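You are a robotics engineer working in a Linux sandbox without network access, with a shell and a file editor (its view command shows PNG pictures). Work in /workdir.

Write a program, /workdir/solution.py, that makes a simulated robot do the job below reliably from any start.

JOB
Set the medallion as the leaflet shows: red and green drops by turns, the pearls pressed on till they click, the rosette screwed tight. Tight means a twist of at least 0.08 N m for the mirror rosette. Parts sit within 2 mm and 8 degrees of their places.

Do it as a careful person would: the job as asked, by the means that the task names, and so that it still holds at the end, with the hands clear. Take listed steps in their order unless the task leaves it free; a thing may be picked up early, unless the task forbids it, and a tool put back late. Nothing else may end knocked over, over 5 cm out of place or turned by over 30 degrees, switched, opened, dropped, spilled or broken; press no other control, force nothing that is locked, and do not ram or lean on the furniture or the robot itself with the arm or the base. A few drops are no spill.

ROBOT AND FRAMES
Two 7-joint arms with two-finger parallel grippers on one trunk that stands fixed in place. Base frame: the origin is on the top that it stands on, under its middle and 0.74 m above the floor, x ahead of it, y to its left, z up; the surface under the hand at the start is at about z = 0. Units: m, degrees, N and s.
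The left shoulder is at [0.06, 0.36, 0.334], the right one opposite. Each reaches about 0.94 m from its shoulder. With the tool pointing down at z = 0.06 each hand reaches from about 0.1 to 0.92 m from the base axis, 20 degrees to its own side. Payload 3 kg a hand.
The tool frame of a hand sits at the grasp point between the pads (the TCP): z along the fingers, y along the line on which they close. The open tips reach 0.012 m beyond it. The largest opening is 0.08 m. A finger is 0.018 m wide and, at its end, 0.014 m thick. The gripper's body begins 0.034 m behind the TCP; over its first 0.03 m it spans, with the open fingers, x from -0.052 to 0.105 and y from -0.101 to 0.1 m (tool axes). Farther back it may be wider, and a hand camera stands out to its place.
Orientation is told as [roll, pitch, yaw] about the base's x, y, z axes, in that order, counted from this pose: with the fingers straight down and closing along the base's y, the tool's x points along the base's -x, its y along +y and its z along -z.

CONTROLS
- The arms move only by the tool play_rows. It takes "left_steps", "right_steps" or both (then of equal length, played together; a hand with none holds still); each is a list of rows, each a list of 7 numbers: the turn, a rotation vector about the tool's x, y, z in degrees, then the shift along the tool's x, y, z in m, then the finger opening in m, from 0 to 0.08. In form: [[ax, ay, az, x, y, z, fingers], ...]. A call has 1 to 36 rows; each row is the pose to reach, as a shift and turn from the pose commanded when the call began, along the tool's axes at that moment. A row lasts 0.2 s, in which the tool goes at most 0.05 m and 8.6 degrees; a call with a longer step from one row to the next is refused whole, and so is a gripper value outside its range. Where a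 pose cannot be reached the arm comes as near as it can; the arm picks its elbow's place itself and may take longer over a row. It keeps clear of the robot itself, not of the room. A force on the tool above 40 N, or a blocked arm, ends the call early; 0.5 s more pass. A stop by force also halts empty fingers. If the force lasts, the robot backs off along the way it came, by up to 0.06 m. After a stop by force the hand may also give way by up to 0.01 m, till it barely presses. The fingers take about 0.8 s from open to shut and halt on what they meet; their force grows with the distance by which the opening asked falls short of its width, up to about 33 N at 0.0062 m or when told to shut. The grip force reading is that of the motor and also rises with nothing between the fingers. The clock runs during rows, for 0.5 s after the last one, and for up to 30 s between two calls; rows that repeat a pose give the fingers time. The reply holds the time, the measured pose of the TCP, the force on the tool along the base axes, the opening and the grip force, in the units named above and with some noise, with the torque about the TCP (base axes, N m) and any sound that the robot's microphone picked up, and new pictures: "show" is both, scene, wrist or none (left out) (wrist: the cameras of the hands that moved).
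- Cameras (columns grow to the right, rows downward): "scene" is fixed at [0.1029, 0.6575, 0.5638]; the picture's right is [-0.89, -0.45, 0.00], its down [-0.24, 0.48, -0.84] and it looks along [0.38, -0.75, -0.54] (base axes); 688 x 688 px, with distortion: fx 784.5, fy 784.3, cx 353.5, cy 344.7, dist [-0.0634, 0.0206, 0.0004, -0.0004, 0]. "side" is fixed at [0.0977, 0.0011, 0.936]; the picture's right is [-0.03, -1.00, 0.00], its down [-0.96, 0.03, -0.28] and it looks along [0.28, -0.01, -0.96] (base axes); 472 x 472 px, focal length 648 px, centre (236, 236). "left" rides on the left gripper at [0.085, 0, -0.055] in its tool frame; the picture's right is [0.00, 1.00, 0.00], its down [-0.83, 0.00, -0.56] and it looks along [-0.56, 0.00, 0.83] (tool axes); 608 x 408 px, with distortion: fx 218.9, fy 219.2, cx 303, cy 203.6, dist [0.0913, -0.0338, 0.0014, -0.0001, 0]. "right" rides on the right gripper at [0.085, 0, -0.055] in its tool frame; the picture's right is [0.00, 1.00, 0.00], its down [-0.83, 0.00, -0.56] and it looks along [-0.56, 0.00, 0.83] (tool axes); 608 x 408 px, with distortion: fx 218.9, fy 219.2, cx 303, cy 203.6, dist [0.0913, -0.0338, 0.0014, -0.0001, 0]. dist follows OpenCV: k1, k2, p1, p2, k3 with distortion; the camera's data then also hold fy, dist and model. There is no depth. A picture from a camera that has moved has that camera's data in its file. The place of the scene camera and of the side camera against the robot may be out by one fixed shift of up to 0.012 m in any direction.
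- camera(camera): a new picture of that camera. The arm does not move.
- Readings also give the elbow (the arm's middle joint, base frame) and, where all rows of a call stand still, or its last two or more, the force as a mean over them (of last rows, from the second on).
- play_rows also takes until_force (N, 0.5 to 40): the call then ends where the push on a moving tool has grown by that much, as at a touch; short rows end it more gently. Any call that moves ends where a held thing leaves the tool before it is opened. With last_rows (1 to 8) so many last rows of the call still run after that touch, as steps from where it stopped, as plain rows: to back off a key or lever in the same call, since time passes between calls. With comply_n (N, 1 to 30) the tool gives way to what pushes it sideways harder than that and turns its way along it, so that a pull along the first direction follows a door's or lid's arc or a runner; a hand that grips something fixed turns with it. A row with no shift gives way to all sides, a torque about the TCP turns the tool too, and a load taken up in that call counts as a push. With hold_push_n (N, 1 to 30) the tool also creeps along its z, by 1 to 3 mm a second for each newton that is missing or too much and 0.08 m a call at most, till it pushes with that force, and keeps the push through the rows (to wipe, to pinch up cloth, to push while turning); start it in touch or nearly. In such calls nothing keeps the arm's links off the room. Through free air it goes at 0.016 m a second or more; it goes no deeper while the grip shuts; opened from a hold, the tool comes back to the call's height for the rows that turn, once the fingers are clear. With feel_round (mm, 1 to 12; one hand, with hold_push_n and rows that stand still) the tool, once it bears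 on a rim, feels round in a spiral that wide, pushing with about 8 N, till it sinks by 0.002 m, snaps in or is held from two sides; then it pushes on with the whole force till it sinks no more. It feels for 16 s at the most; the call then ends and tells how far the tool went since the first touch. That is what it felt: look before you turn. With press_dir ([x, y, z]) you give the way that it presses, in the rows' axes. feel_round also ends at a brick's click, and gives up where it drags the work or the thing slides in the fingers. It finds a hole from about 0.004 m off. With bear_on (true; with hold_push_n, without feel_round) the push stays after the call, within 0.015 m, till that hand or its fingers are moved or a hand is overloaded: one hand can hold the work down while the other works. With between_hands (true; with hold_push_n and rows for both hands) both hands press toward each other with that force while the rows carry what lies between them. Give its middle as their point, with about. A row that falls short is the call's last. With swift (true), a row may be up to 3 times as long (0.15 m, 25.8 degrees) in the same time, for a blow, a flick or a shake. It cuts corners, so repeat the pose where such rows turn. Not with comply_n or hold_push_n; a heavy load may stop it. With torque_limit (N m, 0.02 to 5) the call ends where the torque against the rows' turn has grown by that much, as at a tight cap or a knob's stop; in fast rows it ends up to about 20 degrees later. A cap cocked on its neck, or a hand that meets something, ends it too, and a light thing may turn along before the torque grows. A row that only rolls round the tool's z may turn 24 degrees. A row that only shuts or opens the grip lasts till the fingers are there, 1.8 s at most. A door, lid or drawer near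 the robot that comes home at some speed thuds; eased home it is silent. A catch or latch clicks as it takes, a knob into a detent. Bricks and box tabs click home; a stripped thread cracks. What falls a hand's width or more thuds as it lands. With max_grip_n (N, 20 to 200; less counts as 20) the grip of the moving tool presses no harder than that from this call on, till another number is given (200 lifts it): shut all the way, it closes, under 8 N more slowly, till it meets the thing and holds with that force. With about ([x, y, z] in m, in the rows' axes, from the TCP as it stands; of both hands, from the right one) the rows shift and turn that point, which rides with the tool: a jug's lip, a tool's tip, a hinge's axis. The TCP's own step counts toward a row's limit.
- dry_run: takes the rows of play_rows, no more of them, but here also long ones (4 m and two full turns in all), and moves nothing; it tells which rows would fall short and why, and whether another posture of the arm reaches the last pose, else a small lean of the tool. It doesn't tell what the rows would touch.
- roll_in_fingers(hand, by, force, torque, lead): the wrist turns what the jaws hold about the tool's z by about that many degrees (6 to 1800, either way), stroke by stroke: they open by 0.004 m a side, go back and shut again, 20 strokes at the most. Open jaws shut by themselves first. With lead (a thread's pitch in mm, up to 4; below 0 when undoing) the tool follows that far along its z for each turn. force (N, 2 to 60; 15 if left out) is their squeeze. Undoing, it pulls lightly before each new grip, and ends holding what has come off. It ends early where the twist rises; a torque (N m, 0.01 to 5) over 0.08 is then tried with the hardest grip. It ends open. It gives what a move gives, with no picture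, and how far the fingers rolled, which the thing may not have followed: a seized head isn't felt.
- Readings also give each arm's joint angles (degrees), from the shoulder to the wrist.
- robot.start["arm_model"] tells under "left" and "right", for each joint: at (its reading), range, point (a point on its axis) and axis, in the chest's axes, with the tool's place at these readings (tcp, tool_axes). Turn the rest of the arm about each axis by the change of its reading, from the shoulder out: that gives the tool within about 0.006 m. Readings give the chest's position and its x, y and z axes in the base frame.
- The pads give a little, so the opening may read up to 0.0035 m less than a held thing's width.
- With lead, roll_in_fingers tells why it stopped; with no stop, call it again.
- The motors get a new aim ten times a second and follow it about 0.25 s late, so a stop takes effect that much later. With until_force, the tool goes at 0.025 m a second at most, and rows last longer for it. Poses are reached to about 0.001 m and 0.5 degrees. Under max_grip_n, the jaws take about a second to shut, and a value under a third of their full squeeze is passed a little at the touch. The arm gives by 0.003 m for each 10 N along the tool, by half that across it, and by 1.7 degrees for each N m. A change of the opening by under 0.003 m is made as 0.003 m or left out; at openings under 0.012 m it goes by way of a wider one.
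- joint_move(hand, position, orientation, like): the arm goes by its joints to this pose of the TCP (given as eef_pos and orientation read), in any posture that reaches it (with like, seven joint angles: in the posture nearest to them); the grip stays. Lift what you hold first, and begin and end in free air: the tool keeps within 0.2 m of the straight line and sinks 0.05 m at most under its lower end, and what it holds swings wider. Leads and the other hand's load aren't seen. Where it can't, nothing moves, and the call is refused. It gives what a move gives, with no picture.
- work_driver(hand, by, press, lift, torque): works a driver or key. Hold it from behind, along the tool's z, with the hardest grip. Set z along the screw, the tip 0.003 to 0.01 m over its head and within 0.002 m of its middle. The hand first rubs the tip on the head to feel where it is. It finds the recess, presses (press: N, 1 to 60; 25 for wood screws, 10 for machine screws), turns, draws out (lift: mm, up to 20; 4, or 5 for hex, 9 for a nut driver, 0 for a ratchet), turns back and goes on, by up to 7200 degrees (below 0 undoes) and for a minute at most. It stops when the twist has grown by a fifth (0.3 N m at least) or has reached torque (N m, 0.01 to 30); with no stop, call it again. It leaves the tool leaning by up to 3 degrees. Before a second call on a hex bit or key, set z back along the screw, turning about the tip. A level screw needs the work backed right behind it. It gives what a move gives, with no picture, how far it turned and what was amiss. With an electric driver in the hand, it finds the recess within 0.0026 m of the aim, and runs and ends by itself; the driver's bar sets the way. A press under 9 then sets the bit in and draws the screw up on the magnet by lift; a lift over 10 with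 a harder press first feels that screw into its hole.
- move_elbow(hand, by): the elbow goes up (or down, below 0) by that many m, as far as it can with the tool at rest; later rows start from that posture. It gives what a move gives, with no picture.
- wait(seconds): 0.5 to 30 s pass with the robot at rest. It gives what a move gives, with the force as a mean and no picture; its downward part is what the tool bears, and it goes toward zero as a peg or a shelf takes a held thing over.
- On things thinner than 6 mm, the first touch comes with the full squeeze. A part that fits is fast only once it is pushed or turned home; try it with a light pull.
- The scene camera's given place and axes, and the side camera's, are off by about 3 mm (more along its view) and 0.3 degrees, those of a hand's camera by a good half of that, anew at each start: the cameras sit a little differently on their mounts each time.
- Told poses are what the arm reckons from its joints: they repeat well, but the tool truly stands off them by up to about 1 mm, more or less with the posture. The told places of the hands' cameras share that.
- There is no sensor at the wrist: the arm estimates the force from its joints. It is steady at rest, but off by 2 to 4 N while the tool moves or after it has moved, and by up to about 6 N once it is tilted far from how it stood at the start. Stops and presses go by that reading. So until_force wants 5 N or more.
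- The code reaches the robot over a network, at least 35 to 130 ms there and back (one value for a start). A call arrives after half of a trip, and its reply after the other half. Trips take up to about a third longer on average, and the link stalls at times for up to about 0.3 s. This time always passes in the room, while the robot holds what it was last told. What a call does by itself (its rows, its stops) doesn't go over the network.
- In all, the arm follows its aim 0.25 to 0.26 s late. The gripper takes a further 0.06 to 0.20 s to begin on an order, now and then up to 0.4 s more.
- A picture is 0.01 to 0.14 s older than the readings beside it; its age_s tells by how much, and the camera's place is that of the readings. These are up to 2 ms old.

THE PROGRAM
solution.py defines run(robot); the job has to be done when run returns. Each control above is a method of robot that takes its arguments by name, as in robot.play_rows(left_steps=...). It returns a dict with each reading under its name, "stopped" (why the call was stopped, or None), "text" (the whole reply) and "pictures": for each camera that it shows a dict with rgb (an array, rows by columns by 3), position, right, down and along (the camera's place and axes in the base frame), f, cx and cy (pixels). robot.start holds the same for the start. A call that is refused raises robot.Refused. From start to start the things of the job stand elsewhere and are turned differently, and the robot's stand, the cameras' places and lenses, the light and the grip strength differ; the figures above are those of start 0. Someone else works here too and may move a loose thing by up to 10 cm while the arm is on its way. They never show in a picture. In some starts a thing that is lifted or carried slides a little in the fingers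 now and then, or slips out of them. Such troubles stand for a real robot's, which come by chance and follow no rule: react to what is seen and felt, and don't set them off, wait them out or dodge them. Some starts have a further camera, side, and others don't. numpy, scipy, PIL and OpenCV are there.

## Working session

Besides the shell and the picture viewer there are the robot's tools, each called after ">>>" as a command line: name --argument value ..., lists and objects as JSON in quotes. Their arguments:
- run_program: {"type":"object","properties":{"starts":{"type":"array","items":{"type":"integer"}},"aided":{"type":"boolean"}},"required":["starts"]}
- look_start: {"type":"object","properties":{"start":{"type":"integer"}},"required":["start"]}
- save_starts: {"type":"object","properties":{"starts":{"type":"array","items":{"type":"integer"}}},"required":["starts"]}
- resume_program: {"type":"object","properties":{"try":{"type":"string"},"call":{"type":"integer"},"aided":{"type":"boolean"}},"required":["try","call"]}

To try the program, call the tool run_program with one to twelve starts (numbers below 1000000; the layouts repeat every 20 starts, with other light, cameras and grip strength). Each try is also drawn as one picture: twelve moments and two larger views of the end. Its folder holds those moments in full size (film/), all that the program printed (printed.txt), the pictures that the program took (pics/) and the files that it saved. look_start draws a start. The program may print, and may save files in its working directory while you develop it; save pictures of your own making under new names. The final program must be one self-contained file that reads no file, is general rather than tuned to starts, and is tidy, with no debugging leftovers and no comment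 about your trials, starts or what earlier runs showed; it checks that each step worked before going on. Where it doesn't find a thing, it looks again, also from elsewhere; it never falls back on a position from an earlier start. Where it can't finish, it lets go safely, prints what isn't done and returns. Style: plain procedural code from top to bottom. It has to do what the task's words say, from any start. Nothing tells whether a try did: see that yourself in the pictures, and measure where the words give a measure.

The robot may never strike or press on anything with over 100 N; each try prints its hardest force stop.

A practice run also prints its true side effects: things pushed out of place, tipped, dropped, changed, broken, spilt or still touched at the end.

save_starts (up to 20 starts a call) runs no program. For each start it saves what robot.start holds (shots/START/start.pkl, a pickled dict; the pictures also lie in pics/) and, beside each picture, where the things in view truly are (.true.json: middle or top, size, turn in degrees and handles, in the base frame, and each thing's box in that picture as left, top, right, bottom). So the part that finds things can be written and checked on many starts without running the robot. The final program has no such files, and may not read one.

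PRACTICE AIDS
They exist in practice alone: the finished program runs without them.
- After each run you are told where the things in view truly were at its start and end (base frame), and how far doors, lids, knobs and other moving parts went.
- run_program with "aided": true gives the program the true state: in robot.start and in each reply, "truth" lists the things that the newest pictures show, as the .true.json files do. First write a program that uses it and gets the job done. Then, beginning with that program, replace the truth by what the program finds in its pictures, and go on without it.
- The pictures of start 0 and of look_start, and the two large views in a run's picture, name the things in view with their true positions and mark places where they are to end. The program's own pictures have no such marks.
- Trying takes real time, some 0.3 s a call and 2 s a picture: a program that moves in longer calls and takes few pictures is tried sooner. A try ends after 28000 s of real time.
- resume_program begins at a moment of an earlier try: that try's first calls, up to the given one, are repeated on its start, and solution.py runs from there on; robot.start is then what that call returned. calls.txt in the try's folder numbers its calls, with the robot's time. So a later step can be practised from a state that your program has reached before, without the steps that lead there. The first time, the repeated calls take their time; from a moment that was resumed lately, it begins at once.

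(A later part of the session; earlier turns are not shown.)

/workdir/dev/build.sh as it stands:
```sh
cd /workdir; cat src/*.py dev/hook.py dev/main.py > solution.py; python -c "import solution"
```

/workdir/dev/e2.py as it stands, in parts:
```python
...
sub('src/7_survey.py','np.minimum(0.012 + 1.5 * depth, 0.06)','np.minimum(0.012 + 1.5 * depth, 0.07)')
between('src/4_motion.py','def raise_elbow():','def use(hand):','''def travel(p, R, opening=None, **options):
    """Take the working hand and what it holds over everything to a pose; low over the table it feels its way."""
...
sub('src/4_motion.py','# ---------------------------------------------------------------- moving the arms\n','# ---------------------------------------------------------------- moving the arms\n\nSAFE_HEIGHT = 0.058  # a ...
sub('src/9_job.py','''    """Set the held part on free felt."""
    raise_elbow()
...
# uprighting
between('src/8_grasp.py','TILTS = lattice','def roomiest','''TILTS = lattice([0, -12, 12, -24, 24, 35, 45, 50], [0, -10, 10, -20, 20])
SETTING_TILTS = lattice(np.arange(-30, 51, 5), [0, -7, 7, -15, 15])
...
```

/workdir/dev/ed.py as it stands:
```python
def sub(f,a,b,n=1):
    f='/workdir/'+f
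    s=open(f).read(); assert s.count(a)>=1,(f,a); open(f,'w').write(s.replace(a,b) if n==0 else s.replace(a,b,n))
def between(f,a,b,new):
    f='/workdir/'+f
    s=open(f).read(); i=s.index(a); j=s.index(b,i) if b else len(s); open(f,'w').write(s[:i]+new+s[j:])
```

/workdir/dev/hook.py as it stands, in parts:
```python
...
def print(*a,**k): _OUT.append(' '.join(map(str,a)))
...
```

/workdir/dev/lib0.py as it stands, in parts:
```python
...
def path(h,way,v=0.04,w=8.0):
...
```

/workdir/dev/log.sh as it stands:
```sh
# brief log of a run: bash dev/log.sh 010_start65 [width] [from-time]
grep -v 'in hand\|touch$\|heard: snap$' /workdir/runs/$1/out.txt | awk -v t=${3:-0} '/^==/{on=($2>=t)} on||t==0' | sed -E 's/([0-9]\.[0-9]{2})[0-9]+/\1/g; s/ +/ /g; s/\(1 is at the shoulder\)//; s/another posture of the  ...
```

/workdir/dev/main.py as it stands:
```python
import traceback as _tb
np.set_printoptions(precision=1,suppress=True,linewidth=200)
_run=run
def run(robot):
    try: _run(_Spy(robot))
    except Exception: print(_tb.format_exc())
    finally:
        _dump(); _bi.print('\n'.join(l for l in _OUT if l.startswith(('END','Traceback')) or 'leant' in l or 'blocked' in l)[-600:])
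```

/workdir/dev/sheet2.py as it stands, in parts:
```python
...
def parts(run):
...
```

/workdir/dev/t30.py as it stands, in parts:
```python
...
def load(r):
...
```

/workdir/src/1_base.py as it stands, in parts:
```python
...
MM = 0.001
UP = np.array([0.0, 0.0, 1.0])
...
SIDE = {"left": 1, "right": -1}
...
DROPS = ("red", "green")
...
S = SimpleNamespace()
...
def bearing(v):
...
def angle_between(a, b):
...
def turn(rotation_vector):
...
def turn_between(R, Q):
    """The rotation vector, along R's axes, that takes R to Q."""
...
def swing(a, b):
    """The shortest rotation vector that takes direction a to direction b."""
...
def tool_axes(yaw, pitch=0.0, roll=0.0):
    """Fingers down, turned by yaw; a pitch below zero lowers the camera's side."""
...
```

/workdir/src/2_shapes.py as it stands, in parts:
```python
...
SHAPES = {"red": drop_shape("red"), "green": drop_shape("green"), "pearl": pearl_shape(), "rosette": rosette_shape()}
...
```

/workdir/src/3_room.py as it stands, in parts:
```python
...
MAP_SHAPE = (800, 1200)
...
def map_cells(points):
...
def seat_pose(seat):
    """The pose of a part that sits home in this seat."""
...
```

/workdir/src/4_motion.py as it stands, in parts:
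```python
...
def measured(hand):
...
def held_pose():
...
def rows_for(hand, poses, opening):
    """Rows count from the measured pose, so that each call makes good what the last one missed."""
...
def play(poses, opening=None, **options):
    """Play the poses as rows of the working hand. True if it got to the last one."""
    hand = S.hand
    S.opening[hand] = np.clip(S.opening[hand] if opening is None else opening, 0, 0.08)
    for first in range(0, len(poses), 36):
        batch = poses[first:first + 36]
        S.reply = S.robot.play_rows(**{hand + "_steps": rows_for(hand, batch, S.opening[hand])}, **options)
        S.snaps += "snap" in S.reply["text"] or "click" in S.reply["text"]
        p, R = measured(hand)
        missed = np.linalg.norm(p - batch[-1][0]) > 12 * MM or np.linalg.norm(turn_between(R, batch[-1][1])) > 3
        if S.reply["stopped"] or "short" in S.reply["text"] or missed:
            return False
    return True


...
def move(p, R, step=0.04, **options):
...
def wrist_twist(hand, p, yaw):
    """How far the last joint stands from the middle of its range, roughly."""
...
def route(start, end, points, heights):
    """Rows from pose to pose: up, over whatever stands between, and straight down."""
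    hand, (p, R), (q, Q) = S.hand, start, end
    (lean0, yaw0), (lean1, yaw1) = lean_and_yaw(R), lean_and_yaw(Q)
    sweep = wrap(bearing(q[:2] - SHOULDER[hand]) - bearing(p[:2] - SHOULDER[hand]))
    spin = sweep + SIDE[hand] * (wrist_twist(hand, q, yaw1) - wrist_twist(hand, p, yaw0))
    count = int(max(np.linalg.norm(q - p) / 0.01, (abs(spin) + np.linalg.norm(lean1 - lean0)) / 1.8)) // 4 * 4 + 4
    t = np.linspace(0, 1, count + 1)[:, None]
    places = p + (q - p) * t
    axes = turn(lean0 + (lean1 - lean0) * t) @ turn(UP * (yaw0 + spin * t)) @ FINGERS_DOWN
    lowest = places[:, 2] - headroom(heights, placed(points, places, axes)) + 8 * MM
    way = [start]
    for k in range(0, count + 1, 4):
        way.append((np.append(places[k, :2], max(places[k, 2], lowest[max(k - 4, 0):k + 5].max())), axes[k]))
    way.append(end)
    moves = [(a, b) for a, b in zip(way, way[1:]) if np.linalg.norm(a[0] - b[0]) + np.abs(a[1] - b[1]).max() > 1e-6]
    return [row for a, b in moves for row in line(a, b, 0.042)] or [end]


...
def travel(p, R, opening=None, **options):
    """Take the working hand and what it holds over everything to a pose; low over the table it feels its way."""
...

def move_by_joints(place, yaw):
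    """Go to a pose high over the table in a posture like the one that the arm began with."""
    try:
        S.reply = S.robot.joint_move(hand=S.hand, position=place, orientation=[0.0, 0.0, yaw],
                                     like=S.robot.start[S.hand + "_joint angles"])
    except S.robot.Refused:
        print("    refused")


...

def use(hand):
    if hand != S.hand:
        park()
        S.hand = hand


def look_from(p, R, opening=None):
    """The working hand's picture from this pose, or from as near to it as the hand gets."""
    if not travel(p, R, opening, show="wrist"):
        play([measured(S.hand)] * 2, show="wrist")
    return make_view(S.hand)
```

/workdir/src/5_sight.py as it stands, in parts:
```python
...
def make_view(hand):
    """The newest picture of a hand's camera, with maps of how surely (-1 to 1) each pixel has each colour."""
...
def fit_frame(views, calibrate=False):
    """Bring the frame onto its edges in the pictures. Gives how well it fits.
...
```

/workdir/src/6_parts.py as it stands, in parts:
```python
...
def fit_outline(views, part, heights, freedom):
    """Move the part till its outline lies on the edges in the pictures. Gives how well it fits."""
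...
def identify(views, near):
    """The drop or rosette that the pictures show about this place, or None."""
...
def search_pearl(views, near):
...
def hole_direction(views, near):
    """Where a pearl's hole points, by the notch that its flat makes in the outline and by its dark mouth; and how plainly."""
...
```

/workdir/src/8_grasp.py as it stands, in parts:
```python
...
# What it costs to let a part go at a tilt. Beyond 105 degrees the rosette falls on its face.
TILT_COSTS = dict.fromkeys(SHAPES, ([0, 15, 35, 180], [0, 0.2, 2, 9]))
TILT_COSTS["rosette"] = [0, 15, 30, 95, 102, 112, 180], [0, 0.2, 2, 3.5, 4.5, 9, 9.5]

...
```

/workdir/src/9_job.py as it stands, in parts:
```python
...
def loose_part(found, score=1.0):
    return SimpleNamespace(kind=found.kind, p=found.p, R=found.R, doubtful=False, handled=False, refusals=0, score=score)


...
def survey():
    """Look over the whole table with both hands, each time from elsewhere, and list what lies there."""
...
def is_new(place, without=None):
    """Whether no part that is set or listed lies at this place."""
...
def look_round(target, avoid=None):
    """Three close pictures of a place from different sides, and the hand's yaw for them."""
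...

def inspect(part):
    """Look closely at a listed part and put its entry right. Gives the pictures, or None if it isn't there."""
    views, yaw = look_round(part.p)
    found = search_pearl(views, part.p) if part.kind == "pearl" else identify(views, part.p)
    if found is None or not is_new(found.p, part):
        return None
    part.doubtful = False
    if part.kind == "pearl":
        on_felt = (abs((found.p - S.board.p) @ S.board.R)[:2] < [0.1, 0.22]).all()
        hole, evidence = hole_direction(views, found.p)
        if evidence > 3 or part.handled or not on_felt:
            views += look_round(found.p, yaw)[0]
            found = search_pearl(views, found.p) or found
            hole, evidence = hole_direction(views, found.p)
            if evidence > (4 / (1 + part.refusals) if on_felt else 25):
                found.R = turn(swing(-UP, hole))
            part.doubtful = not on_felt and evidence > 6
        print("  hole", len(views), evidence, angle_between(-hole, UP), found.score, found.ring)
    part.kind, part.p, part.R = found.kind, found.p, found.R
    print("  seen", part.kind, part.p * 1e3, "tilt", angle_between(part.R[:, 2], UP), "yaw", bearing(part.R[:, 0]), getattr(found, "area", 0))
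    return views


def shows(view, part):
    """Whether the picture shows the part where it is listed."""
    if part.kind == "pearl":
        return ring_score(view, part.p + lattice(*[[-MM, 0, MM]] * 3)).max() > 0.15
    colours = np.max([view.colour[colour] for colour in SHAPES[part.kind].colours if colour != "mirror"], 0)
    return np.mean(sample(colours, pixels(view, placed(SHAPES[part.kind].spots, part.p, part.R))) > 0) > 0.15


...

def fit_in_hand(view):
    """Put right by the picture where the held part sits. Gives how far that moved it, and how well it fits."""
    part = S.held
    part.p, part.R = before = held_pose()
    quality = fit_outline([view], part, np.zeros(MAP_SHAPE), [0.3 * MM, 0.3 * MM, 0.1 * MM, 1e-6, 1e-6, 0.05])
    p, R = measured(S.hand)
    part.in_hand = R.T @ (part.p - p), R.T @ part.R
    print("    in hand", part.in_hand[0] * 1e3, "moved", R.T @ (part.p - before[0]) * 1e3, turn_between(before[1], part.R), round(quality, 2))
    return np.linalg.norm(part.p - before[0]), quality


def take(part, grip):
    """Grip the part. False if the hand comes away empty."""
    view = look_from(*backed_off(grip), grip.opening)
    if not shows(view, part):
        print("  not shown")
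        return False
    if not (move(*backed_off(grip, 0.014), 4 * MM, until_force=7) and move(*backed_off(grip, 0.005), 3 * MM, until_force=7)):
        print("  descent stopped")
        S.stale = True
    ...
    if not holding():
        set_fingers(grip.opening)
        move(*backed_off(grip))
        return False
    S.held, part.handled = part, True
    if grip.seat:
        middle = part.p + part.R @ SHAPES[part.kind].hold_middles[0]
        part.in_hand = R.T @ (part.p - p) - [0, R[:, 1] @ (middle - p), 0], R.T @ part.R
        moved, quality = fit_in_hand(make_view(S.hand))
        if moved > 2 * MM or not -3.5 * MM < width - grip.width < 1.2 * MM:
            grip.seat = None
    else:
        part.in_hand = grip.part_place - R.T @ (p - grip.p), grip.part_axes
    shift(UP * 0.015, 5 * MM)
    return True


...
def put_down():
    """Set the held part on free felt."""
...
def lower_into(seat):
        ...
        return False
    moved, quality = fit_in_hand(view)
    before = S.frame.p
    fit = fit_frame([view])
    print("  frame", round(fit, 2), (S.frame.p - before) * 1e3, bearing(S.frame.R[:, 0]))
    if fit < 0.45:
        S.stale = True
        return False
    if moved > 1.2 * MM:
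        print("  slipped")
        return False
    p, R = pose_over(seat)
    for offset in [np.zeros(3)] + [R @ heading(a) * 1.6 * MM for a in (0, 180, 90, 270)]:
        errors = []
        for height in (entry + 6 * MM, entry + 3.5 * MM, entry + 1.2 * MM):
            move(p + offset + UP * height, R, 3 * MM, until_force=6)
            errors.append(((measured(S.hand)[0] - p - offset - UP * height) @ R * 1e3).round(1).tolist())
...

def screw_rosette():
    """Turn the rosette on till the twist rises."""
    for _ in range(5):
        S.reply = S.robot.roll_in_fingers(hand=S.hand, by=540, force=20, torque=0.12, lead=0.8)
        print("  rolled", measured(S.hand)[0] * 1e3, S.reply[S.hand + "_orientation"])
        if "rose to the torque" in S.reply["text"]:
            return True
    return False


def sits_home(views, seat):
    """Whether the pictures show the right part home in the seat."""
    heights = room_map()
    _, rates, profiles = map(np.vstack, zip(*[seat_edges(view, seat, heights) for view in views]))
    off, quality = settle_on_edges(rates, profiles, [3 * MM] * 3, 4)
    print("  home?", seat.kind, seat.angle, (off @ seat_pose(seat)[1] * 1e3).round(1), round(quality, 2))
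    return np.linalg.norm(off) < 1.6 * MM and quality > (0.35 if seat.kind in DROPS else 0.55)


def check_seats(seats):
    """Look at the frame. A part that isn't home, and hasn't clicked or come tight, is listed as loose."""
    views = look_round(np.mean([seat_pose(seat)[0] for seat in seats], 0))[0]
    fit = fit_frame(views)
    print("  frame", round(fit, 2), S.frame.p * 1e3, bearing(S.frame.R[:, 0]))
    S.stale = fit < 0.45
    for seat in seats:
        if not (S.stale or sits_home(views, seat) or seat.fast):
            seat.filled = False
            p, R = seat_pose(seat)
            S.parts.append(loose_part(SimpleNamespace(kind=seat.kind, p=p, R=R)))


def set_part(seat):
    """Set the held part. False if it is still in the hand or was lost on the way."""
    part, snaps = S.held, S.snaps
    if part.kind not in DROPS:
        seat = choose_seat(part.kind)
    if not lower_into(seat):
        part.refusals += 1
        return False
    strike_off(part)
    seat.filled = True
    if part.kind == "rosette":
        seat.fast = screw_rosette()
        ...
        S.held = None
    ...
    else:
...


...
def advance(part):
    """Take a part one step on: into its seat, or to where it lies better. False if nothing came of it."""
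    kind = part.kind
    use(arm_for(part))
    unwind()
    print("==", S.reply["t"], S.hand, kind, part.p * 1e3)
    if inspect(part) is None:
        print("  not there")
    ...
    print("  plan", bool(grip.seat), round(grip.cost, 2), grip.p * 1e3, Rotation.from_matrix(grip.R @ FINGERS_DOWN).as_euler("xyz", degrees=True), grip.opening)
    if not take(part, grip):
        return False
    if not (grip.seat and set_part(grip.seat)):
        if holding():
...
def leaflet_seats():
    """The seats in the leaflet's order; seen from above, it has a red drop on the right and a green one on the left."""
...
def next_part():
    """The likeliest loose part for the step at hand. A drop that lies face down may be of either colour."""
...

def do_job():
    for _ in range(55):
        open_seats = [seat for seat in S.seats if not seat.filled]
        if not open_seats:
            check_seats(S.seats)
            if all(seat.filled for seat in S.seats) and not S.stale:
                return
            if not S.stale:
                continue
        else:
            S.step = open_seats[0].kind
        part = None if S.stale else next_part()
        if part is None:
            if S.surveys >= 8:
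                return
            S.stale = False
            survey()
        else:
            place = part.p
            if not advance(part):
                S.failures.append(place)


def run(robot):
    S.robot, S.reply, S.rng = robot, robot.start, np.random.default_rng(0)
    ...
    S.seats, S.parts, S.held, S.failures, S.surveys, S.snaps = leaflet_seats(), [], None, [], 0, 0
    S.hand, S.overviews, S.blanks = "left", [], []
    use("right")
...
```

```bash
cd /workdir && python - <<'E'
import sys; sys.path.insert(0,'dev')
from ed import *
# pearls: height cue and a threshold that follows what has been tried
between('src/9_job.py','def inspect(part):','def shows(view, part):','''def find_close_up(part):
    """The part as close pictures show it, or None; with the pictures and the hand's yaw for them."""
    place = part.p
    for _ in range(2):
        views, yaw = look_round(place)
        found = search_pearl(views, place) if part.kind == "pearl" else identify(views, place)
        if found is None or np.linalg.norm(found.p - place) < 0.01:
            break
        place = found.p
    return found, views, yaw


def pearl_tilt(part, found, views, yaw):
    """Settle how a pearl lies. One that has been turned again and again is given the benefit of the doubt,
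    and one that the pin has refused is not. On the white table its outline tells little.
    """
    on_felt = (abs((found.p - S.board.p) @ S.board.R)[:2] < [0.1, 0.22]).all()
    hole, evidence = hole_direction(views, found.p)
    if evidence + pearl_rise(found) > 2.5 or part.handled or not on_felt:
        views += look_round(found.p, yaw)[0]
        found = search_pearl(views, found.p) or found
        hole, evidence = hole_direction(views, found.p)
        if evidence + pearl_rise(found) > 6 + 1.5 * part.turns - 5 * part.refusals if on_felt else evidence > 25:
            found.R = turn(swing(-UP, hole))
        part.doubtful = not on_felt and evidence > 6
    print("  hole", len(views), evidence, pearl_rise(found), angle_between(-hole, UP), found.score, found.ring)
    return found


def pearl_rise(pearl):
    """A tipped pearl's middle lies higher than that of one on its flat; the evidence that this gives."""
    return np.clip(6 * ((pearl.p[2] - S.level[map_cells(pearl.p)]) / MM - 6.05), -3.5, 3.5)


def inspect(part):
    """Look closely at a listed part and put its entry right. False if it isn't there."""
    found, views, yaw = find_close_up(part)
    if found is None or not is_new(found.p, part):
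        return False
    part.doubtful = False
    if part.kind == "pearl":
        found = pearl_tilt(part, found, views, yaw)
    part.kind, part.p, part.R = found.kind, found.p, found.R
    print("  seen", part.kind, part.p * 1e3, "tilt", angle_between(part.R[:, 2], UP), "yaw", bearing(part.R[:, 0]), getattr(found, "area", 0))
    return True


''')
sub('src/9_job.py','if inspect(part) is None:','if not inspect(part):')
sub('src/9_job.py','handled=False, refusals=0,','handled=False, turns=0, refusals=0,')
sub('src/9_job.py','''        part.refusals += 1
''','''        part.turns, part.refusals = 0, part.refusals + 1
''')
sub('src/9_job.py','''    if not take(part, grip):
        return False
''','''    tipped = part.R[2, 2] < 0.9
    if not take(part, grip):
        return False
    if tipped:
        part.turns, part.refusals = part.turns + 1, 0
''')
sub('src/9_job.py','''    kind = part.kind
    use(arm_for''','''    use(arm_for''')
sub('src/9_job.py','S.hand, kind, part.p * 1e3)','S.hand, part.kind, part.p * 1e3)')
sub('src/8_grasp.py','''TILT_COSTS = dict.fromkeys(SHAPES, ([0, 15, 35, 180], [0, 0.2, 2, 9]))
''','''TILT_COSTS = dict.fromkeys(DROPS, ([0, 15, 35, 180], [0, 0.2, 2, 9]))
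TILT_COSTS["pearl"] = [0, 12, 30, 180], [0, 0.2, 2.8, 9]
''')
# the wrist's true winding
sub('src/4_motion.py','''    spin = sweep + SIDE[hand] * (wrist_twist(hand, q, yaw1) - wrist_twist(hand, p, yaw0))
''','''    twist = wrist_twist(hand, p, yaw0)
    if abs(twist) > 110:
        twist += 360 * np.trunc((S.reply[hand + "_joint angles"][6] + 70 - twist) / 260)
    spin = sweep + SIDE[hand] * (wrist_twist(hand, q, yaw1) - twist)
''')
between('src/4_motion.py','def move_by_joints','def use(hand):','''def go_high(place, yaw, by_joints):
    """Go to a pose high over the table. By its joints the arm gets back a posture like the one that it began with."""
    if not travel(np.array(place), tool_axes(yaw)):
        p, R = measured(S.hand)
        by_joints = True
        for way in (np.array([min(p[0], 0.42), p[1], 0.22]), np.append(p[:2], 0.16), np.array(place)):
            if measured(S.hand)[0][2] < 0.2:
                move(way, R)
    if by_joints and measured(S.hand)[0][2] > 0.14:
        before = S.reply[S.hand + "_joint angles"]
        try:
            S.reply = S.robot.joint_move(hand=S.hand, position=place, orientation=[0.0, 0.0, yaw],
                                         like=S.robot.start[S.hand + "_joint angles"])
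        except S.robot.Refused:
            print("    refused")
        print("    unwind", before, S.reply[S.hand + "_joint angles"])


def unwind(anyway=False):
    """A shoulder that has wound itself up puts the elbow in the arm's way; unwind it over the middle of the table."""
    if anyway or abs(S.reply[S.hand + "_joint angles"][2]) > 98:
        go_high([0.36, 0.0, 0.22], -SIDE[S.hand] * 120.0, True)


def park():
    """Put the working hand aside, well over the table and with the wrist under anything that hangs on the wall."""
    go_high([0.38, SIDE[S.hand] * 0.5, 0.24], -SIDE[S.hand] * 60.0, False)


''')
between('src/4_motion.py','def look_from',None,'''def look_from(p, R, opening=None):
    """The working hand's picture from this pose, or from as near to it as the hand gets."""
    if not travel(p, R, opening, show="wrist"):
        here, axes = measured(S.hand)
        if not S.reply["stopped"] and np.linalg.norm(here - p) / 0.03 + np.linalg.norm(turn_between(axes, R)) / 20 > 1:
            unwind(anyway=True)
            travel(p, R, opening)
        play([measured(S.hand)] * 2, show="wrist")
    return make_view(S.hand)
''')
# in-hand fit: nothing slides across the pads
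between('src/9_job.py','def fit_in_hand','def take(','''def fit_in_hand(view):
    """Put right by the picture where the held part sits; it can slide only along the pads. Gives how far that moved it."""
    part = S.held
    part.p, part.R = held_pose()
    before = part.in_hand[0]
    quality = fit_outline([view], part, np.zeros(MAP_SHAPE), [0.3 * MM, 0.3 * MM, 0.1 * MM, 1e-6, 1e-6, 0.05])
    p, R = measured(S.hand)
    slide = R.T @ (part.p - p) - before
    print("    in hand", (before + slide) * 1e3, "moved", slide * 1e3, turn_between(part.in_hand[1], R.T @ part.R), round(quality, 2))
    if abs(slide[1]) < MM or part.kind in DROPS:
        part.in_hand = before + slide, R.T @ part.R
    return np.linalg.norm(part.in_hand[0] - before)


''')
sub('src/9_job.py','moved, quality = fit_in_hand(','moved = fit_in_hand(',0)
sub('src/9_job.py','if moved > 1.2 * MM:','if moved > 1.6 * MM:')
between('src/9_job.py','def check_seats','def set_part','''def check_seats(seats):
    """Look at the frame. A part that hasn't clicked or come tight, and from no side is seen home, is listed as loose."""
    yaw = None
    for _ in range(2):
        views, yaw = look_round(np.mean([seat_pose(seat)[0] for seat in seats], 0), yaw)
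        fit = fit_frame(views)
        print("  frame", round(fit, 2), S.frame.p * 1e3, bearing(S.frame.R[:, 0]))
        S.stale = fit < 0.45
        seats = [seat for seat in seats if S.stale or not (sits_home(views, seat) or seat.fast)]
        if not seats:
            return
    for seat in seats * (not S.stale):
        seat.filled = False
        p, R = seat_pose(seat)
        S.parts.append(loose_part(SimpleNamespace(kind=seat.kind, p=p, R=R)))


''')
between('src/9_job.py','def do_job','def run(','''def do_job():
    for _ in range(100):
        open_seats = [seat for seat in S.seats if not seat.filled]
        if not open_seats:
            return
        if open_seats[0].kind != S.step and not S.stale:
            S.step = open_seats[0].kind
            check_seats([seat for seat in S.seats if seat.filled])
            continue
        part = None if S.stale else next_part()
        if part is None:
            if S.surveys >= 10:
                return
            S.stale = False
            survey()
        else:
            place = part.p
            if not advance(part):
                S.failures.append(place)


''')
sub('src/9_job.py','S.hand, S.overviews, S.blanks = "left", [], []','S.hand, S.step, S.overviews, S.blanks = "left", "red", [], []')
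E
bash dev/log.sh 012_start91 200 | grep -n -B12 -A6 "force on the tool\|blocked\|40" | grep -v "frame\|home\|seen\|plan\|==" | head -20; grep -n ">>" runs/012_start91/out.txt | grep -v "touch$\|snap$\|short\|roll_in" | cut -c1-300
```

```text
1:survey [ 0.4 -0. 0. ] [('red', [318, 113, 16], 0, 1.0), ('red', [491, -148, 6], 0, 1.0), ('red', [484, 138, 10], 46, 1.0), ('green', [346, -243, 17], 0, 1.0), ('green', [492, 40, 6], 0, 1.0), ('green'
5- grip [ 0.1 0.1 -0.1] width 0.01 0.01
7- lowered [[-0.6, 0.3, 0.7], [1.1, 0.1, -0.5], [-0.3, 0, 0]] [ 0.3 -0. 0.3] height -0.3 [0.6, 1.3, 1.2]
12- costs None 2.68
14- grip [-0.3 0.3 -0.5] width 0.02 0.02
15- down [ 0.3 0.6 -0.7] [397.9 78.3 26.7] [0.4, -24.9, -0.1] tilt 12.85
19- grip [-0.4 -0.6 -0.2] width 0.01 0.01
21- lowered [[0.1, -0.3, 0.1], [-0.2, 1.1, 0.1], [0.8, -0.7, -0.1]] [-0.1 -0.2 0.1] height -0.1 [-0.3, 1, 4.3]
26- costs None 2.07
28- grip [ 0.1 0.4 -0.3] width 0.02 0.02
--
35- lowered [[-0.2, 0.2, 0], [-0.2, 0, -0.8], [0.5, -0.5, -0.4]] [ 0.3 -0.1 0.4] height -0.4 [0.9, 0.2, 0.4]
41- grip [0.1 1. 0.8] width 0.01 0.01
43- lowered [[-0.1, -0.8, -0.2], [-0.3, 0.9, -0.3], [-0, -0.6, -0]] [ 0.4 -0.5 0.7] height -0.7 [1.5, -0.2, 1.2]
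49- grip [-0.3 -0.7 -0. ] width 0.01 0.01
51- lowered [[0.8, 0, -0.3], [0.1, -0.3, 0.5], [0, -0.2, -0.6]] [0.9 0.3 0.1] height -0.1 [1.9, 0.2, 0.5]
57- grip [-0.1 0.1 -0.6] width 0.01 0.01
--
79- lowered [[-0.5, -1.1, 0.1], [-0.4, 0.6, 0.2], [0.2, -0.5, -0.1]] [ 0.7 -0.2 -2.3] height 2.3 [1, -1.3, 0.6]
80- pushed 2.2 [0.1, -2, 5.3]
123:      >> 313 play_rows heard: snap / stopped in row 1 (right hand): the force on the tool passed its limit at 40 N (the readings are from after the stop); the commanded pose is now the measured one
```

```bash
cd /workdir && sed -n 112,128p runs/012_start91/out.txt | cut -c1-220; python - <<'E'
import pickle
L=pickle.load(open('/workdir/runs/012_start91/log.pkl','rb'))
for k in list(range(300,316)):
    t,n,kw,r=L[k]
    if 'right_eef_pos' in r: print(k,n,kw,r['t'],r['right_eef_pos'],r['right_force'],r['right_width'],'snap' in r['text'])
E
grep -h "press" runs/01[012]_*/out.txt | sed -E 's/ +/ /g' | awk '{print $(NF-1), $NF}' | tr -d ']' | sort -n | tr '\n' ';'
```

```text
== 470.4 right pearl [292. 190.  16.]
  hole 6 0.5698455215113338 28.78889934363323 0.5675315603635065 0.8407290400429609
  seen pearl [291.4 190.4  15.6] tilt 0.0 yaw 5.558851372347422e-12 0
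  plan True 0.01 [291.4 190.4  23.6] [  0.   0. 135.] 0.025508768003212008
  grip [ 0.3 -0.1  0.3] width 0.0146 0.01550876800321201
    in hand [-0.3 -0.   7.7] moved [-0. -0.  0.] [-0. -0.  0.] 0.86
    in hand [-0.6 -0.1  7.7] moved [-0.3 -0.  -0. ] [ 0. -0.  0.] 0.8
  frame 0.78 [ 0.2 -0.3 -0.2] -0.19047262967840642
      >> 301 play_rows stopped in row 8 (right hand): touch
  lowered [[-0.8, 0.7, -0.2], [0.4, 0.1, -0.5], [0.3, -0.2, -0.1]] [-0.3 -0.1 -1.6] height 1.6 [0.0, 0.2, 1.3]
      >> 307 play_rows stopped in row 5 (right hand): touch
      >> 313 play_rows heard: snap / stopped in row 1 (right hand): the force on the tool passed its limit at 40 N (the readings are from after the stop); the commanded pose is now the measured one
    press [1.  1.4 2.2] [0.1, -0.3, 1.9] 1
  frame 0.67 [369.3 -39.5  34. ] 0.03893404474609543
  home? pearl 240 [0.2 0.1 0.1] 0.76
== 531.8 right pearl [ 310. -293.    6.]
      >> 324 play_rows right hand out of reach, approached as far as the arm can: row 6 (row 6: joint 4 at its end (1 is at the shoulder); short by 0.006 m and 6.0 degrees)
300 play_rows {'until_force': 6} 510.8 [0.3425, -0.0864, 0.0563] [-2.1, -0.2, 1.3] 0.0146 False
301 play_rows {'until_force': 5} 513.1 [0.3427, -0.0858, 0.0506] [0.0, 0.2, 1.3] 0.0146 False
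302 play_rows {} 514.4 [0.3426, -0.0858, 0.0505] [0.1, 0.3, 1.2] 0.0216 False
303 play_rows {} 516.0 [0.3431, -0.0866, 0.0703] [0.3, -0.1, 0.1] 0.0216 False
304 play_rows {} 516.7 [0.3428, -0.085, 0.0733] [1.2, -0.1, -0.7] 0.0216 False
305 play_rows {} 517.7 [0.3428, -0.085, 0.0733] [1.6, -0.2, -1.4] 0.0 False
306 play_rows {} 518.5 [0.3421, -0.0858, 0.0653] [1.5, 0.1, 0.2] 0.0 False
307 play_rows {'until_force': 5} 520.0 [0.3428, -0.0856, 0.0637] [-0.5, -0.8, 1.1] 0.0 False
308 play_rows {} 520.8 [0.3429, -0.0855, 0.0636] [-0.8, -1.4, 3.7] 0.0 False
309 play_rows {} 521.7 [0.343, -0.0854, 0.0634] [-1.6, -2.2, 7.2] 0.0 False
310 play_rows {} 522.5 [0.3437, -0.0851, 0.063] [-2.8, -3.1, 13.1] 0.0 False
311 play_rows {} 523.2 [0.3436, -0.0846, 0.0627] [-1.7, -2.7, 16.2] 0.0 False
312 play_rows {} 524.0 [0.3437, -0.0849, 0.0625] [-2.1, -2.0, 17.0] 0.0 False
313 play_rows {} 524.8 [0.3438, -0.0842, 0.0633] [0.1, -0.3, 1.9] 0.0 True
314 play_rows {} 526.3 [0.3435, -0.0848, 0.087] [0.4, 0.2, -0.2] 0.0 False
315 play_rows {'show': 'wrist'} 529.0 [0.2558, -0.0547, 0.0815] [-0.2, -1.1, 1.3] 0.0401 False
1.9 1;8.0 1;10.6 1;10.7 1;10.7 1;10.8 1;10.9 1;11.0 1;11.0 1;11.0 1;11.1 1;11.1 1;11.2 1;11.6 1;11.9 1;12.1 1;12.3 1;12.4 1;12.4 1;12.4 1;12.5 1;12.7 1;12.9 1;13.2 1;13.7 1;13.8 1;13.8 1;13.8 1;14.0 1;14.1 1;14.1 1;14.4 1;14.5 1;14.5 1;14.5 1;14.6 1;14.6 1;14.7 1;14.8 1;14.9 1;15.0 1;15.1 1;15.5 1;15.6 1;15.7 1;15.7 1;15.8 1;15.8 1;15.8 1;16.1 1;16.1 1;16.1 1;16.2 1;16.4 1;16.4 1;16.8 1;16.8 1;16.9 1;17.0 1;17.0 1;17.2 1;17.2 1;17.3 1;17.4 1;17.8 1;18.5 1;18.5 1;18.5 1;18.7 1;18.8 1;19.0 1;19.1 1;19.3 1;19.3 1;19.6 1;19.7 1;19.9 1;20.1 1;20.5 1;20.6 1;21.1 1;21.4 1;21.8 1;25.1 1;32.6 0;
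```

```bash
cd /workdir && ls runs/012_start94; grep -n roll_in runs/012_start94/calls.txt | cut -c1-200; tail -3 runs/012_start94/calls.txt | cut -c1-200; cat > solution.py <<'E'
import numpy as np
def run(robot):
    r=robot.start
    hand='right' if r['right_eef_pos'][2]<0.1 else 'left'
    def step(a,g,**k):
        r=robot.play_rows(**{hand+'_steps':[[0,0,a,0,0,0,g]]*3},**k)
        print(a,g,r[hand+'_orientation'][2],r[hand+'_wrist_torque'][2],r[hand+'_width'],r[hand+'_force'][2],[l for l in r['text'].split('\n') if 'heard' in l])
        return r
    w=r[hand+'_width']
    step(0,w); step(0,0.0); step(0,0.0)
    for _ in range(8): step(-1.0,0.0)
    step(0,w)
E
```

```text
calls.txt
film
film.png
log.pkl
out.txt
pics
printed.txt
solution.py
562:562 1006.3 s roll_in_fingers
563:563 1055.4 s roll_in_fingers
575 1075.7 s play_rows
576 1077.1 s play_rows
577 1081.1 s play_rows
```

>>> resume_program --try "012_start94" --call 563

```text
start 94: the program ran to its end; ended at 1070 s after 12 calls; force stops 0; side effects: none; picture: runs/013_start94/film.png
truly, at the start (base frame, m): red drop stone middle [0.512, 0.116, 0.007], turned -83.0 degrees; green drop stone middle [0.239, -0.153, 0.017], turned 127.0 degrees; red drop stone middle [0.356, 0.35, 0.007], turned -28.0 degrees; green drop stone middle [0.469, -0.112, 0.017], turned -1.0 degrees; red drop stone middle [0.466, -0.144, 0.017], turned 176.0 degrees; green drop stone middle [0.381, -0.158, 0.017], turned -136.0 degrees; half drilled pearl middle [0.399, 0.218, 0.017], turned 174.0 degrees; half drilled pearl middle [0.368, 0.195, 0.017], turned 86.0 degrees; half drilled pearl middle [0.295, 0.326, 0.007], turned -17.0 degrees; half drilled pearl middle [0.355, -0.075,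 0.017], turned 90.0 degrees; half drilled pearl middle [0.283, -0.199, 0.007], turned 107.0 degrees; half drilled pearl middle [0.222, 0.014, 0.007], turned 43.0 degrees; mirror rosette middle [0.423, -0.07, 0.022], turned 90.0 degrees; medallion leaflet middle [0.622, 0.037, 0.133], turned -92.0 degrees; reel holder middle [0.53, 0.44, 0.023], turned -90.0 degrees; medallion frame middle [0.37, 0.06, 0.026], turned -90.0 degrees
truly, at the end (base frame, m): red drop stone middle [0.396, 0.078, 0.041], turned 30.0 degrees; green drop stone middle [0.345, 0.049, 0.041], turned -150.0 degrees; red drop stone middle [0.37, 0.034, 0.041], turned -91.0 degrees; green drop stone middle [0.371, 0.092, 0.041], turned 89.0 degrees; red drop stone middle [0.345, 0.078, 0.041], turned 149.0 degrees; green drop stone middle [0.395, 0.048, 0.041], turned -31.0 degrees; half drilled pearl middle [0.343, 0.018, 0.043], turned 143.0 degrees; half drilled pearl middle [0.397, 0.109, 0.043], turned 95.0 degrees; half drilled pearl middle [0.396, 0.017, 0.043], turned 136.0 degrees; half drilled pearl middle [0.344, 0.109, 0.043], turned 91.0 degrees; half drilled pearl middle [0.317, 0.064, 0.043], turned 21.0 degrees; half drilled pearl middle [0.423, 0.062, 0.043], turned 42.0 degrees; mirror rosette middle [0.37, 0.063, 0.046], turned 103.0 degrees; medallion frame middle [0.37, 0.063, 0.026], turned -91.0 degrees; blue setting board middle [0.355, 0.06, 0.009], turned -90.0 degrees; pink kurti middle [0.374, -0.473, 0.032], its own corners (two of the hem, then the upper outer ends) [[0.37, -0.394, 0.001], [0.378, -0.466, 0.001], [0.276, -0.522, 0.001], [0.451, -0.418, 0.001]], the middle of its top edge [0.352, -0.557, 0.005], 20% lying open
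0 0.0546 -110.7 0.03 0.0546 1.4 []
0 0.0 -110.7 0.04 0.0353 1.4 []
0 0.0 -110.7 0.03 0.0353 1.4 []
-1.0 0.0 -110.2 -0.14 0.0353 1.1 []
-1.0 0.0 -109.1 -0.09 0.0353 1.3 []
-1.0 0.0 -108.1 -0.08 0.0353 0.8 []
-1.0 0.0 -107.1 -0.09 0.0353 0.3 []
-1.0 0.0 -106.2 -0.09 0.0353 0.1 []
-1.0 0.0 -105.2 -0.1 0.0353 0.0 []
-1.0 0.0 -104.1 -0.08 0.0353 -0.4 []
-1.0 0.0 -103.1 -0.06 0.0353 -0.7 []
0 0.0546 -102.9 0.02 0.0542 -1.1 []
```

```bash
cd /workdir; for r in runs/01[012]_*; do grep -h "roll_in" $r/out.txt | sed -E 's/.*rolled: ([0-9.]+) \/ strokes: ([0-9]+)( \/ stopped: the twist)?.*/\1(\2)\3/; s/ \/ stopped: the twist/T/' | tr '\n' ' ' | sed "s|^|$r |"; echo; done | grep '(' ; cat > solution.py <<'E'
import numpy as np
def run(robot):
    r=robot.start
    hand='right' if r['right_eef_pos'][2]<0.1 else 'left'
    def step(a,g,**k):
        r=robot.play_rows(**{hand+'_steps':[[0,0,a,0,0,0,g]]*3},**k)
        print(a,g,r[hand+'_orientation'][2],r[hand+'_wrist_torque'][2],r[hand+'_width'],r[hand+'_force'][2],[l for l in r['text'].split('\n') if 'heard' in l])
        return r
    for _ in range(2):
        r=robot.roll_in_fingers(hand=hand,by=90,force=20,torque=0.12,lead=0.8)
        print([l for l in r['text'].split('\n') if l.startswith(('fingers','strokes','stopped','heard'))],r[hand+'_eef_pos'],r[hand+'_orientation'])
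    w=r[hand+'_width']
    step(0,w); step(0,0.0)
    for _ in range(6): step(-1.0,0.0)
    step(0,w)
E
```

```text
runs/010_start65 540.0(4) 496.0(5)T 
runs/011_start69 540.0(4) 496.0(5)T 
runs/011_start74 540.0(4) 493.0(5)T 
runs/011_start78 540.0(4) 497.0(5)T 
runs/011_start80 540.0(4) 497.0(5)T 
runs/011_start87 540.0(4) 497.0(5)T 
runs/012_start100 540.0(4) 540.0(4) 12.0(2)T 
runs/012_start91 540.0(4) 496.0(5)T 
runs/012_start94 540.0(5) 520.0(6)T 
runs/012_start97 540.0(4) 505.0(7)T 
```

>>> resume_program --try "012_start94" --call 563

```text
start 94: the program ran to its end; ended at 1092 s after 11 calls; force stops 0; side effects: none; picture: runs/014_start94/film.png
truly, at the start (base frame, m): red drop stone middle [0.512, 0.116, 0.007], turned -83.0 degrees; green drop stone middle [0.239, -0.153, 0.017], turned 127.0 degrees; red drop stone middle [0.356, 0.35, 0.007], turned -28.0 degrees; green drop stone middle [0.469, -0.112, 0.017], turned -1.0 degrees; red drop stone middle [0.466, -0.144, 0.017], turned 176.0 degrees; green drop stone middle [0.381, -0.158, 0.017], turned -136.0 degrees; half drilled pearl middle [0.399, 0.218, 0.017], turned 174.0 degrees; half drilled pearl middle [0.368, 0.195, 0.017], turned 86.0 degrees; half drilled pearl middle [0.295, 0.326, 0.007], turned -17.0 degrees; half drilled pearl middle [0.355, -0.075, 0.017], turned 90.0 degrees; half drilled pearl middle [0.283, -0.199, 0.007], turned 107.0 degrees; half drilled pearl middle [0.222, 0.014, 0.007], turned 43.0 degrees; mirror rosette middle [0.423, -0.07, 0.022], turned 90.0 degrees; medallion leaflet middle [0.622, 0.037, 0.133], turned -92.0 degrees; reel holder middle [0.53, 0.44, 0.023], turned -90.0 degrees; medallion frame middle [0.37,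 0.06, 0.026], turned -90.0 degrees
truly, at the end (base frame, m): red drop stone middle [0.396, 0.078, 0.041], turned 30.0 degrees; green drop stone middle [0.345, 0.049, 0.041], turned -150.0 degrees; red drop stone middle [0.37, 0.034, 0.041], turned -91.0 degrees; green drop stone middle [0.371, 0.092, 0.041], turned 89.0 degrees; red drop stone middle [0.345, 0.078, 0.041], turned 149.0 degrees; green drop stone middle [0.395, 0.048, 0.041], turned -31.0 degrees; half drilled pearl middle [0.343, 0.018, 0.043], turned 143.0 degrees; half drilled pearl middle [0.397, 0.109, 0.043], turned 95.0 degrees; half drilled pearl middle [0.396, 0.017, 0.043], turned 136.0 degrees; half drilled pearl middle [0.344, 0.109, 0.043], turned 91.0 degrees; half drilled pearl middle [0.317, 0.064, 0.043], turned 21.0 degrees; half drilled pearl middle [0.423, 0.062, 0.043], turned 42.0 degrees; mirror rosette middle [0.37, 0.063, 0.046], turned 99.0 degrees; medallion frame middle [0.37, 0.063, 0.026], turned -91.0 degrees; blue setting board middle [0.355, 0.06, 0.009], turned -90.0 degrees; pink kurti middle [0.374, -0.473, 0.032], its own corners (two of the hem, then the upper outer ends) [[0.37, -0.394, 0.001], [0.378, -0.466, 0.001], [0.276, -0.522, 0.001], [0.451, -0.418, 0.001]], the middle of its top edge [0.352, -0.557, 0.005], 20% lying open
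['fingers rolled: 1.0', 'strokes: 2', 'stopped: the twist at the wrist rose to the torque asked for'] [0.3698, 0.0637, 0.065] [0.9, 0.2, -112.7]
['fingers rolled: 2.0', 'strokes: 2', 'stopped: the twist at the wrist rose to the torque asked for'] [0.3699, 0.0639, 0.0648] [0.8, 0.2, -114.6]
0 0.0546 -114.6 0.05 0.0546 1.3 []
0 0.0 -114.7 0.04 0.0353 1.5 []
-1.0 0.0 -113.9 -0.1 0.0353 1.4 []
-1.0 0.0 -113.1 -0.04 0.0353 1.2 []
-1.0 0.0 -112.2 -0.08 0.0353 1.2 []
-1.0 0.0 -111.1 -0.13 0.0353 1.3 []
-1.0 0.0 -110.1 -0.14 0.0353 1.6 []
-1.0 0.0 -109.1 -0.11 0.0353 1.8 []
0 0.0546 -108.6 -0.05 0.0542 1.7 []
```

```bash
cd /workdir && cat > solution.py <<'E'
import numpy as np
def run(robot):
    r=robot.start
    hand='right' if r['right_eef_pos'][2]<0.1 else 'left'
    def step(a,g,**k):
        r=robot.play_rows(**{hand+'_steps':[[0,0,a,0,0,0,g]]*4},**k)
        print(r[hand+'_orientation'][2],r[hand+'_wrist_torque'][2],[l for l in r['text'].split('\n') if 'heard' in l],end=' | ')
        return r
    w=r[hand+'_width']
    step(0,w); step(0,0.0)
    for _ in range(16): step(1.5,0.0)
    step(0,w)
E
```

```text
(no output)
```

>>> resume_program --try "012_start94" --call 563

```text
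start 94: the program ran to its end; ended at 1083 s after 19 calls; force stops 0; side effects: none; picture: runs/015_start94/film.png
truly, at the start (base frame, m): red drop stone middle [0.512, 0.116, 0.007], turned -83.0 degrees; green drop stone middle [0.239, -0.153, 0.017], turned 127.0 degrees; red drop stone middle [0.356, 0.35, 0.007], turned -28.0 degrees; green drop stone middle [0.469, -0.112, 0.017], turned -1.0 degrees; red drop stone middle [0.466, -0.144, 0.017], turned 176.0 degrees; green drop stone middle [0.381, -0.158, 0.017], turned -136.0 degrees; half drilled pearl middle [0.399, 0.218, 0.017], turned 174.0 degrees; half drilled pearl middle [0.368, 0.195, 0.017], turned 86.0 degrees; half drilled pearl middle [0.295, 0.326, 0.007], turned -17.0 degrees; half drilled pearl middle [0.355, -0.075, 0.017], turned 90.0 degrees; half drilled pearl middle [0.283, -0.199, 0.007], turned 107.0 degrees; half drilled pearl middle [0.222, 0.014, 0.007], turned 43.0 degrees; mirror rosette middle [0.423, -0.07, 0.022], turned 90.0 degrees; medallion leaflet middle [0.622, 0.037, 0.133], turned -92.0 degrees; reel holder middle [0.53, 0.44, 0.023], turned -90.0 degrees; medallion frame middle [0.37, 0.06, 0.026], turned -90.0 degrees
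truly, at the end (base frame, m): red drop stone middle [0.399, 0.07, 0.041], turned 13.0 degrees; green drop stone middle [0.343, 0.057, 0.041], turned -166.0 degrees; red drop stone middle [0.362, 0.036, 0.041], turned -107.0 degrees; green drop stone middle [0.379, 0.092, 0.041], turned 73.0 degrees; red drop stone middle [0.351, 0.085, 0.041], turned 133.0 degrees; green drop stone middle [0.39, 0.043, 0.041], turned -47.0 degrees; half drilled pearl middle [0.332, 0.027, 0.043], turned 127.0 degrees; half drilled pearl middle [0.409, 0.1, 0.043], turned 79.0 degrees; half drilled pearl middle [0.383, 0.012, 0.043], turned 120.0 degrees; half drilled pearl middle [0.359, 0.115, 0.043], turned 74.0 degrees; half drilled pearl middle [0.32, 0.079, 0.043], turned 5.0 degrees; half drilled pearl middle [0.421, 0.048, 0.043], turned 26.0 degrees; mirror rosette middle [0.371, 0.064, 0.046], turned 74.0 degrees; medallion frame middle [0.371, 0.064, 0.026], turned -107.0 degrees; blue setting board middle [0.355, 0.06, 0.009], turned -90.0 degrees; pink kurti middle [0.374, -0.473, 0.032], its own corners (two of the hem, then the upper outer ends) [[0.37, -0.394, 0.001], [0.378, -0.466, 0.001], [0.276, -0.522, 0.001], [0.451, -0.418, 0.001]], the middle of its top edge [0.352, -0.557, 0.005], 20% lying open
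-110.7 0.01 [] | -110.7 0.03 [] | -112.1 0.21 [] | -113.5 0.24 [] | -115.3 0.18 [] | -116.5 0.19 [] | -117.9 0.34 [] | -119.1 0.31 [] | -121.0 0.33 [] | -122.2 0.32 [] | -123.6 0.19 [] | -125.2 0.29 [] | -126.8 0.31 [] | -128.4 0.28 [] | -129.9 0.23 [] | -131.5 0.27 [] | -132.8 0.27 [] | -134.3 0.35 [] | -134.8 0.06 [] |
```

```bash
cd /workdir && grep -B8 -A4 "32.6\] 0" runs/01[012]_*/out.txt | cut -c1-200 | head -20; python - <<'E'
import sys; sys.path.insert(0,'dev')
from ed import *
between('src/9_job.py','def screw_rosette','def sits_home','''def screw_rosette():
    """Turn the rosette on till the twist rises, and till a fresh grip finds it tight too."""
    stops = 0
    for _ in range(6):
        S.reply = S.robot.roll_in_fingers(hand=S.hand, by=60 if stops else 540, force=20, torque=0.12, lead=0.8)
        print("  rolled", measured(S.hand)[0] * 1e3, S.reply[S.hand + "_orientation"])
        stops = stops + 1 if "rose to the torque" in S.reply["text"] else 0
        if stops == 2:
            return True
    return False


''')
sub('src/4_motion.py','''        S.reply = S.robot.play_rows(**{hand + "_steps": rows_for(hand, batch, S.opening[hand])}, **options)
''','''        try:
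            S.reply = S.robot.play_rows(**{hand + "_steps": rows_for(hand, batch, S.opening[hand])}, **options)
        except S.robot.Refused as why:
            print("    REFUSED", why)
            return False
''')
between('src/9_job.py','def run(robot)',None,'''def finish():
    """Let go, take the hand clear and tell what isn't done."""
    if S.held is not None:
        put_down()
    park()
    undone = [seat.kind for seat in S.seats if not (seat.filled and (seat.fast or seat.kind in DROPS))]
    for kind in dict.fromkeys(undone):
        print(f"Not done: {undone.count(kind)} x {kind} not set or not fast.")
    if not undone:
        print("The medallion is set.")
    print("END", S.reply["t"], undone)


def run(robot):
    S.robot, S.reply, S.rng = robot, robot.start, np.random.default_rng(0)
    S.opening = {hand: robot.start[hand + "_width"] for hand in SIDE}
    S.mount = {hand: np.zeros(6) for hand in SIDE}
    S.fixtures, S.frame, S.stale = np.zeros(MAP_SHAPE, np.float32), None, False
    S.seats, S.parts, S.held, S.failures, S.surveys, S.snaps = leaflet_seats(), [], None, [], 0, 0
    S.hand, S.step, S.overviews, S.blanks = "left", "red", [], []
    try:
        use("right")
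        do_job()
    except robot.Refused as why:
        print("The robot refused a call:", why)
    finish()
''')
E
bash dev/build.sh; python -c "import ast;ast.parse(open('solution.py').read())"; python -m pyflakes solution.py 2>/dev/null | head
```

```text
runs/011_start78/out.txt-  plan True 0.0 [359.7 121.9  23.5] [   0.    0. -110.] 0.025508768003212008
runs/011_start78/out.txt-  grip [ 0.2  0.1 -0.9] width 0.0144 0.01550876800321201
runs/011_start78/out.txt-    in hand [-0.  -0.   8.9] moved [ 0.1 -0.   0. ] [-0.  0. -0.] 0.83
runs/011_start78/out.txt-    in hand [-0.1  0.1  8.9] moved [-0.   0.1  0. ] [-0.  0.  0.] 0.86
runs/011_start78/out.txt-  frame 0.73 [-0.3 -0.3  0.5] -0.09978387107329083
runs/011_start78/out.txt-      >> 301 play_rows stopped in row 9 (left hand): touch
runs/011_start78/out.txt-  lowered [[0.0, -0.1, -0.6], [-0.1, -0.1, -0.1], [0.1, -0.3, -0.3]] [-0.1  0.4 -1.1] height 1.1 [-0.5, 0.3, 0.2]
runs/011_start78/out.txt-      >> 307 play_rows stopped in row 7 (left hand): touch
runs/011_start78/out.txt:    press [ 0.7 -1.3  0.2] [-5.5, 6.6, 32.6] 0
runs/011_start78/out.txt-      >> 320 play_rows heard: snap
runs/011_start78/out.txt-  frame 0.72 [369.7 -40.4  34.1] 0.28565902062252413
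runs/011_start78/out.txt-  home? pearl 240 [-0.1  0.  -0.2] 0.83
runs/011_start78/out.txt-== 545.0 right pearl [ 356.5 -206.    16. ]
```

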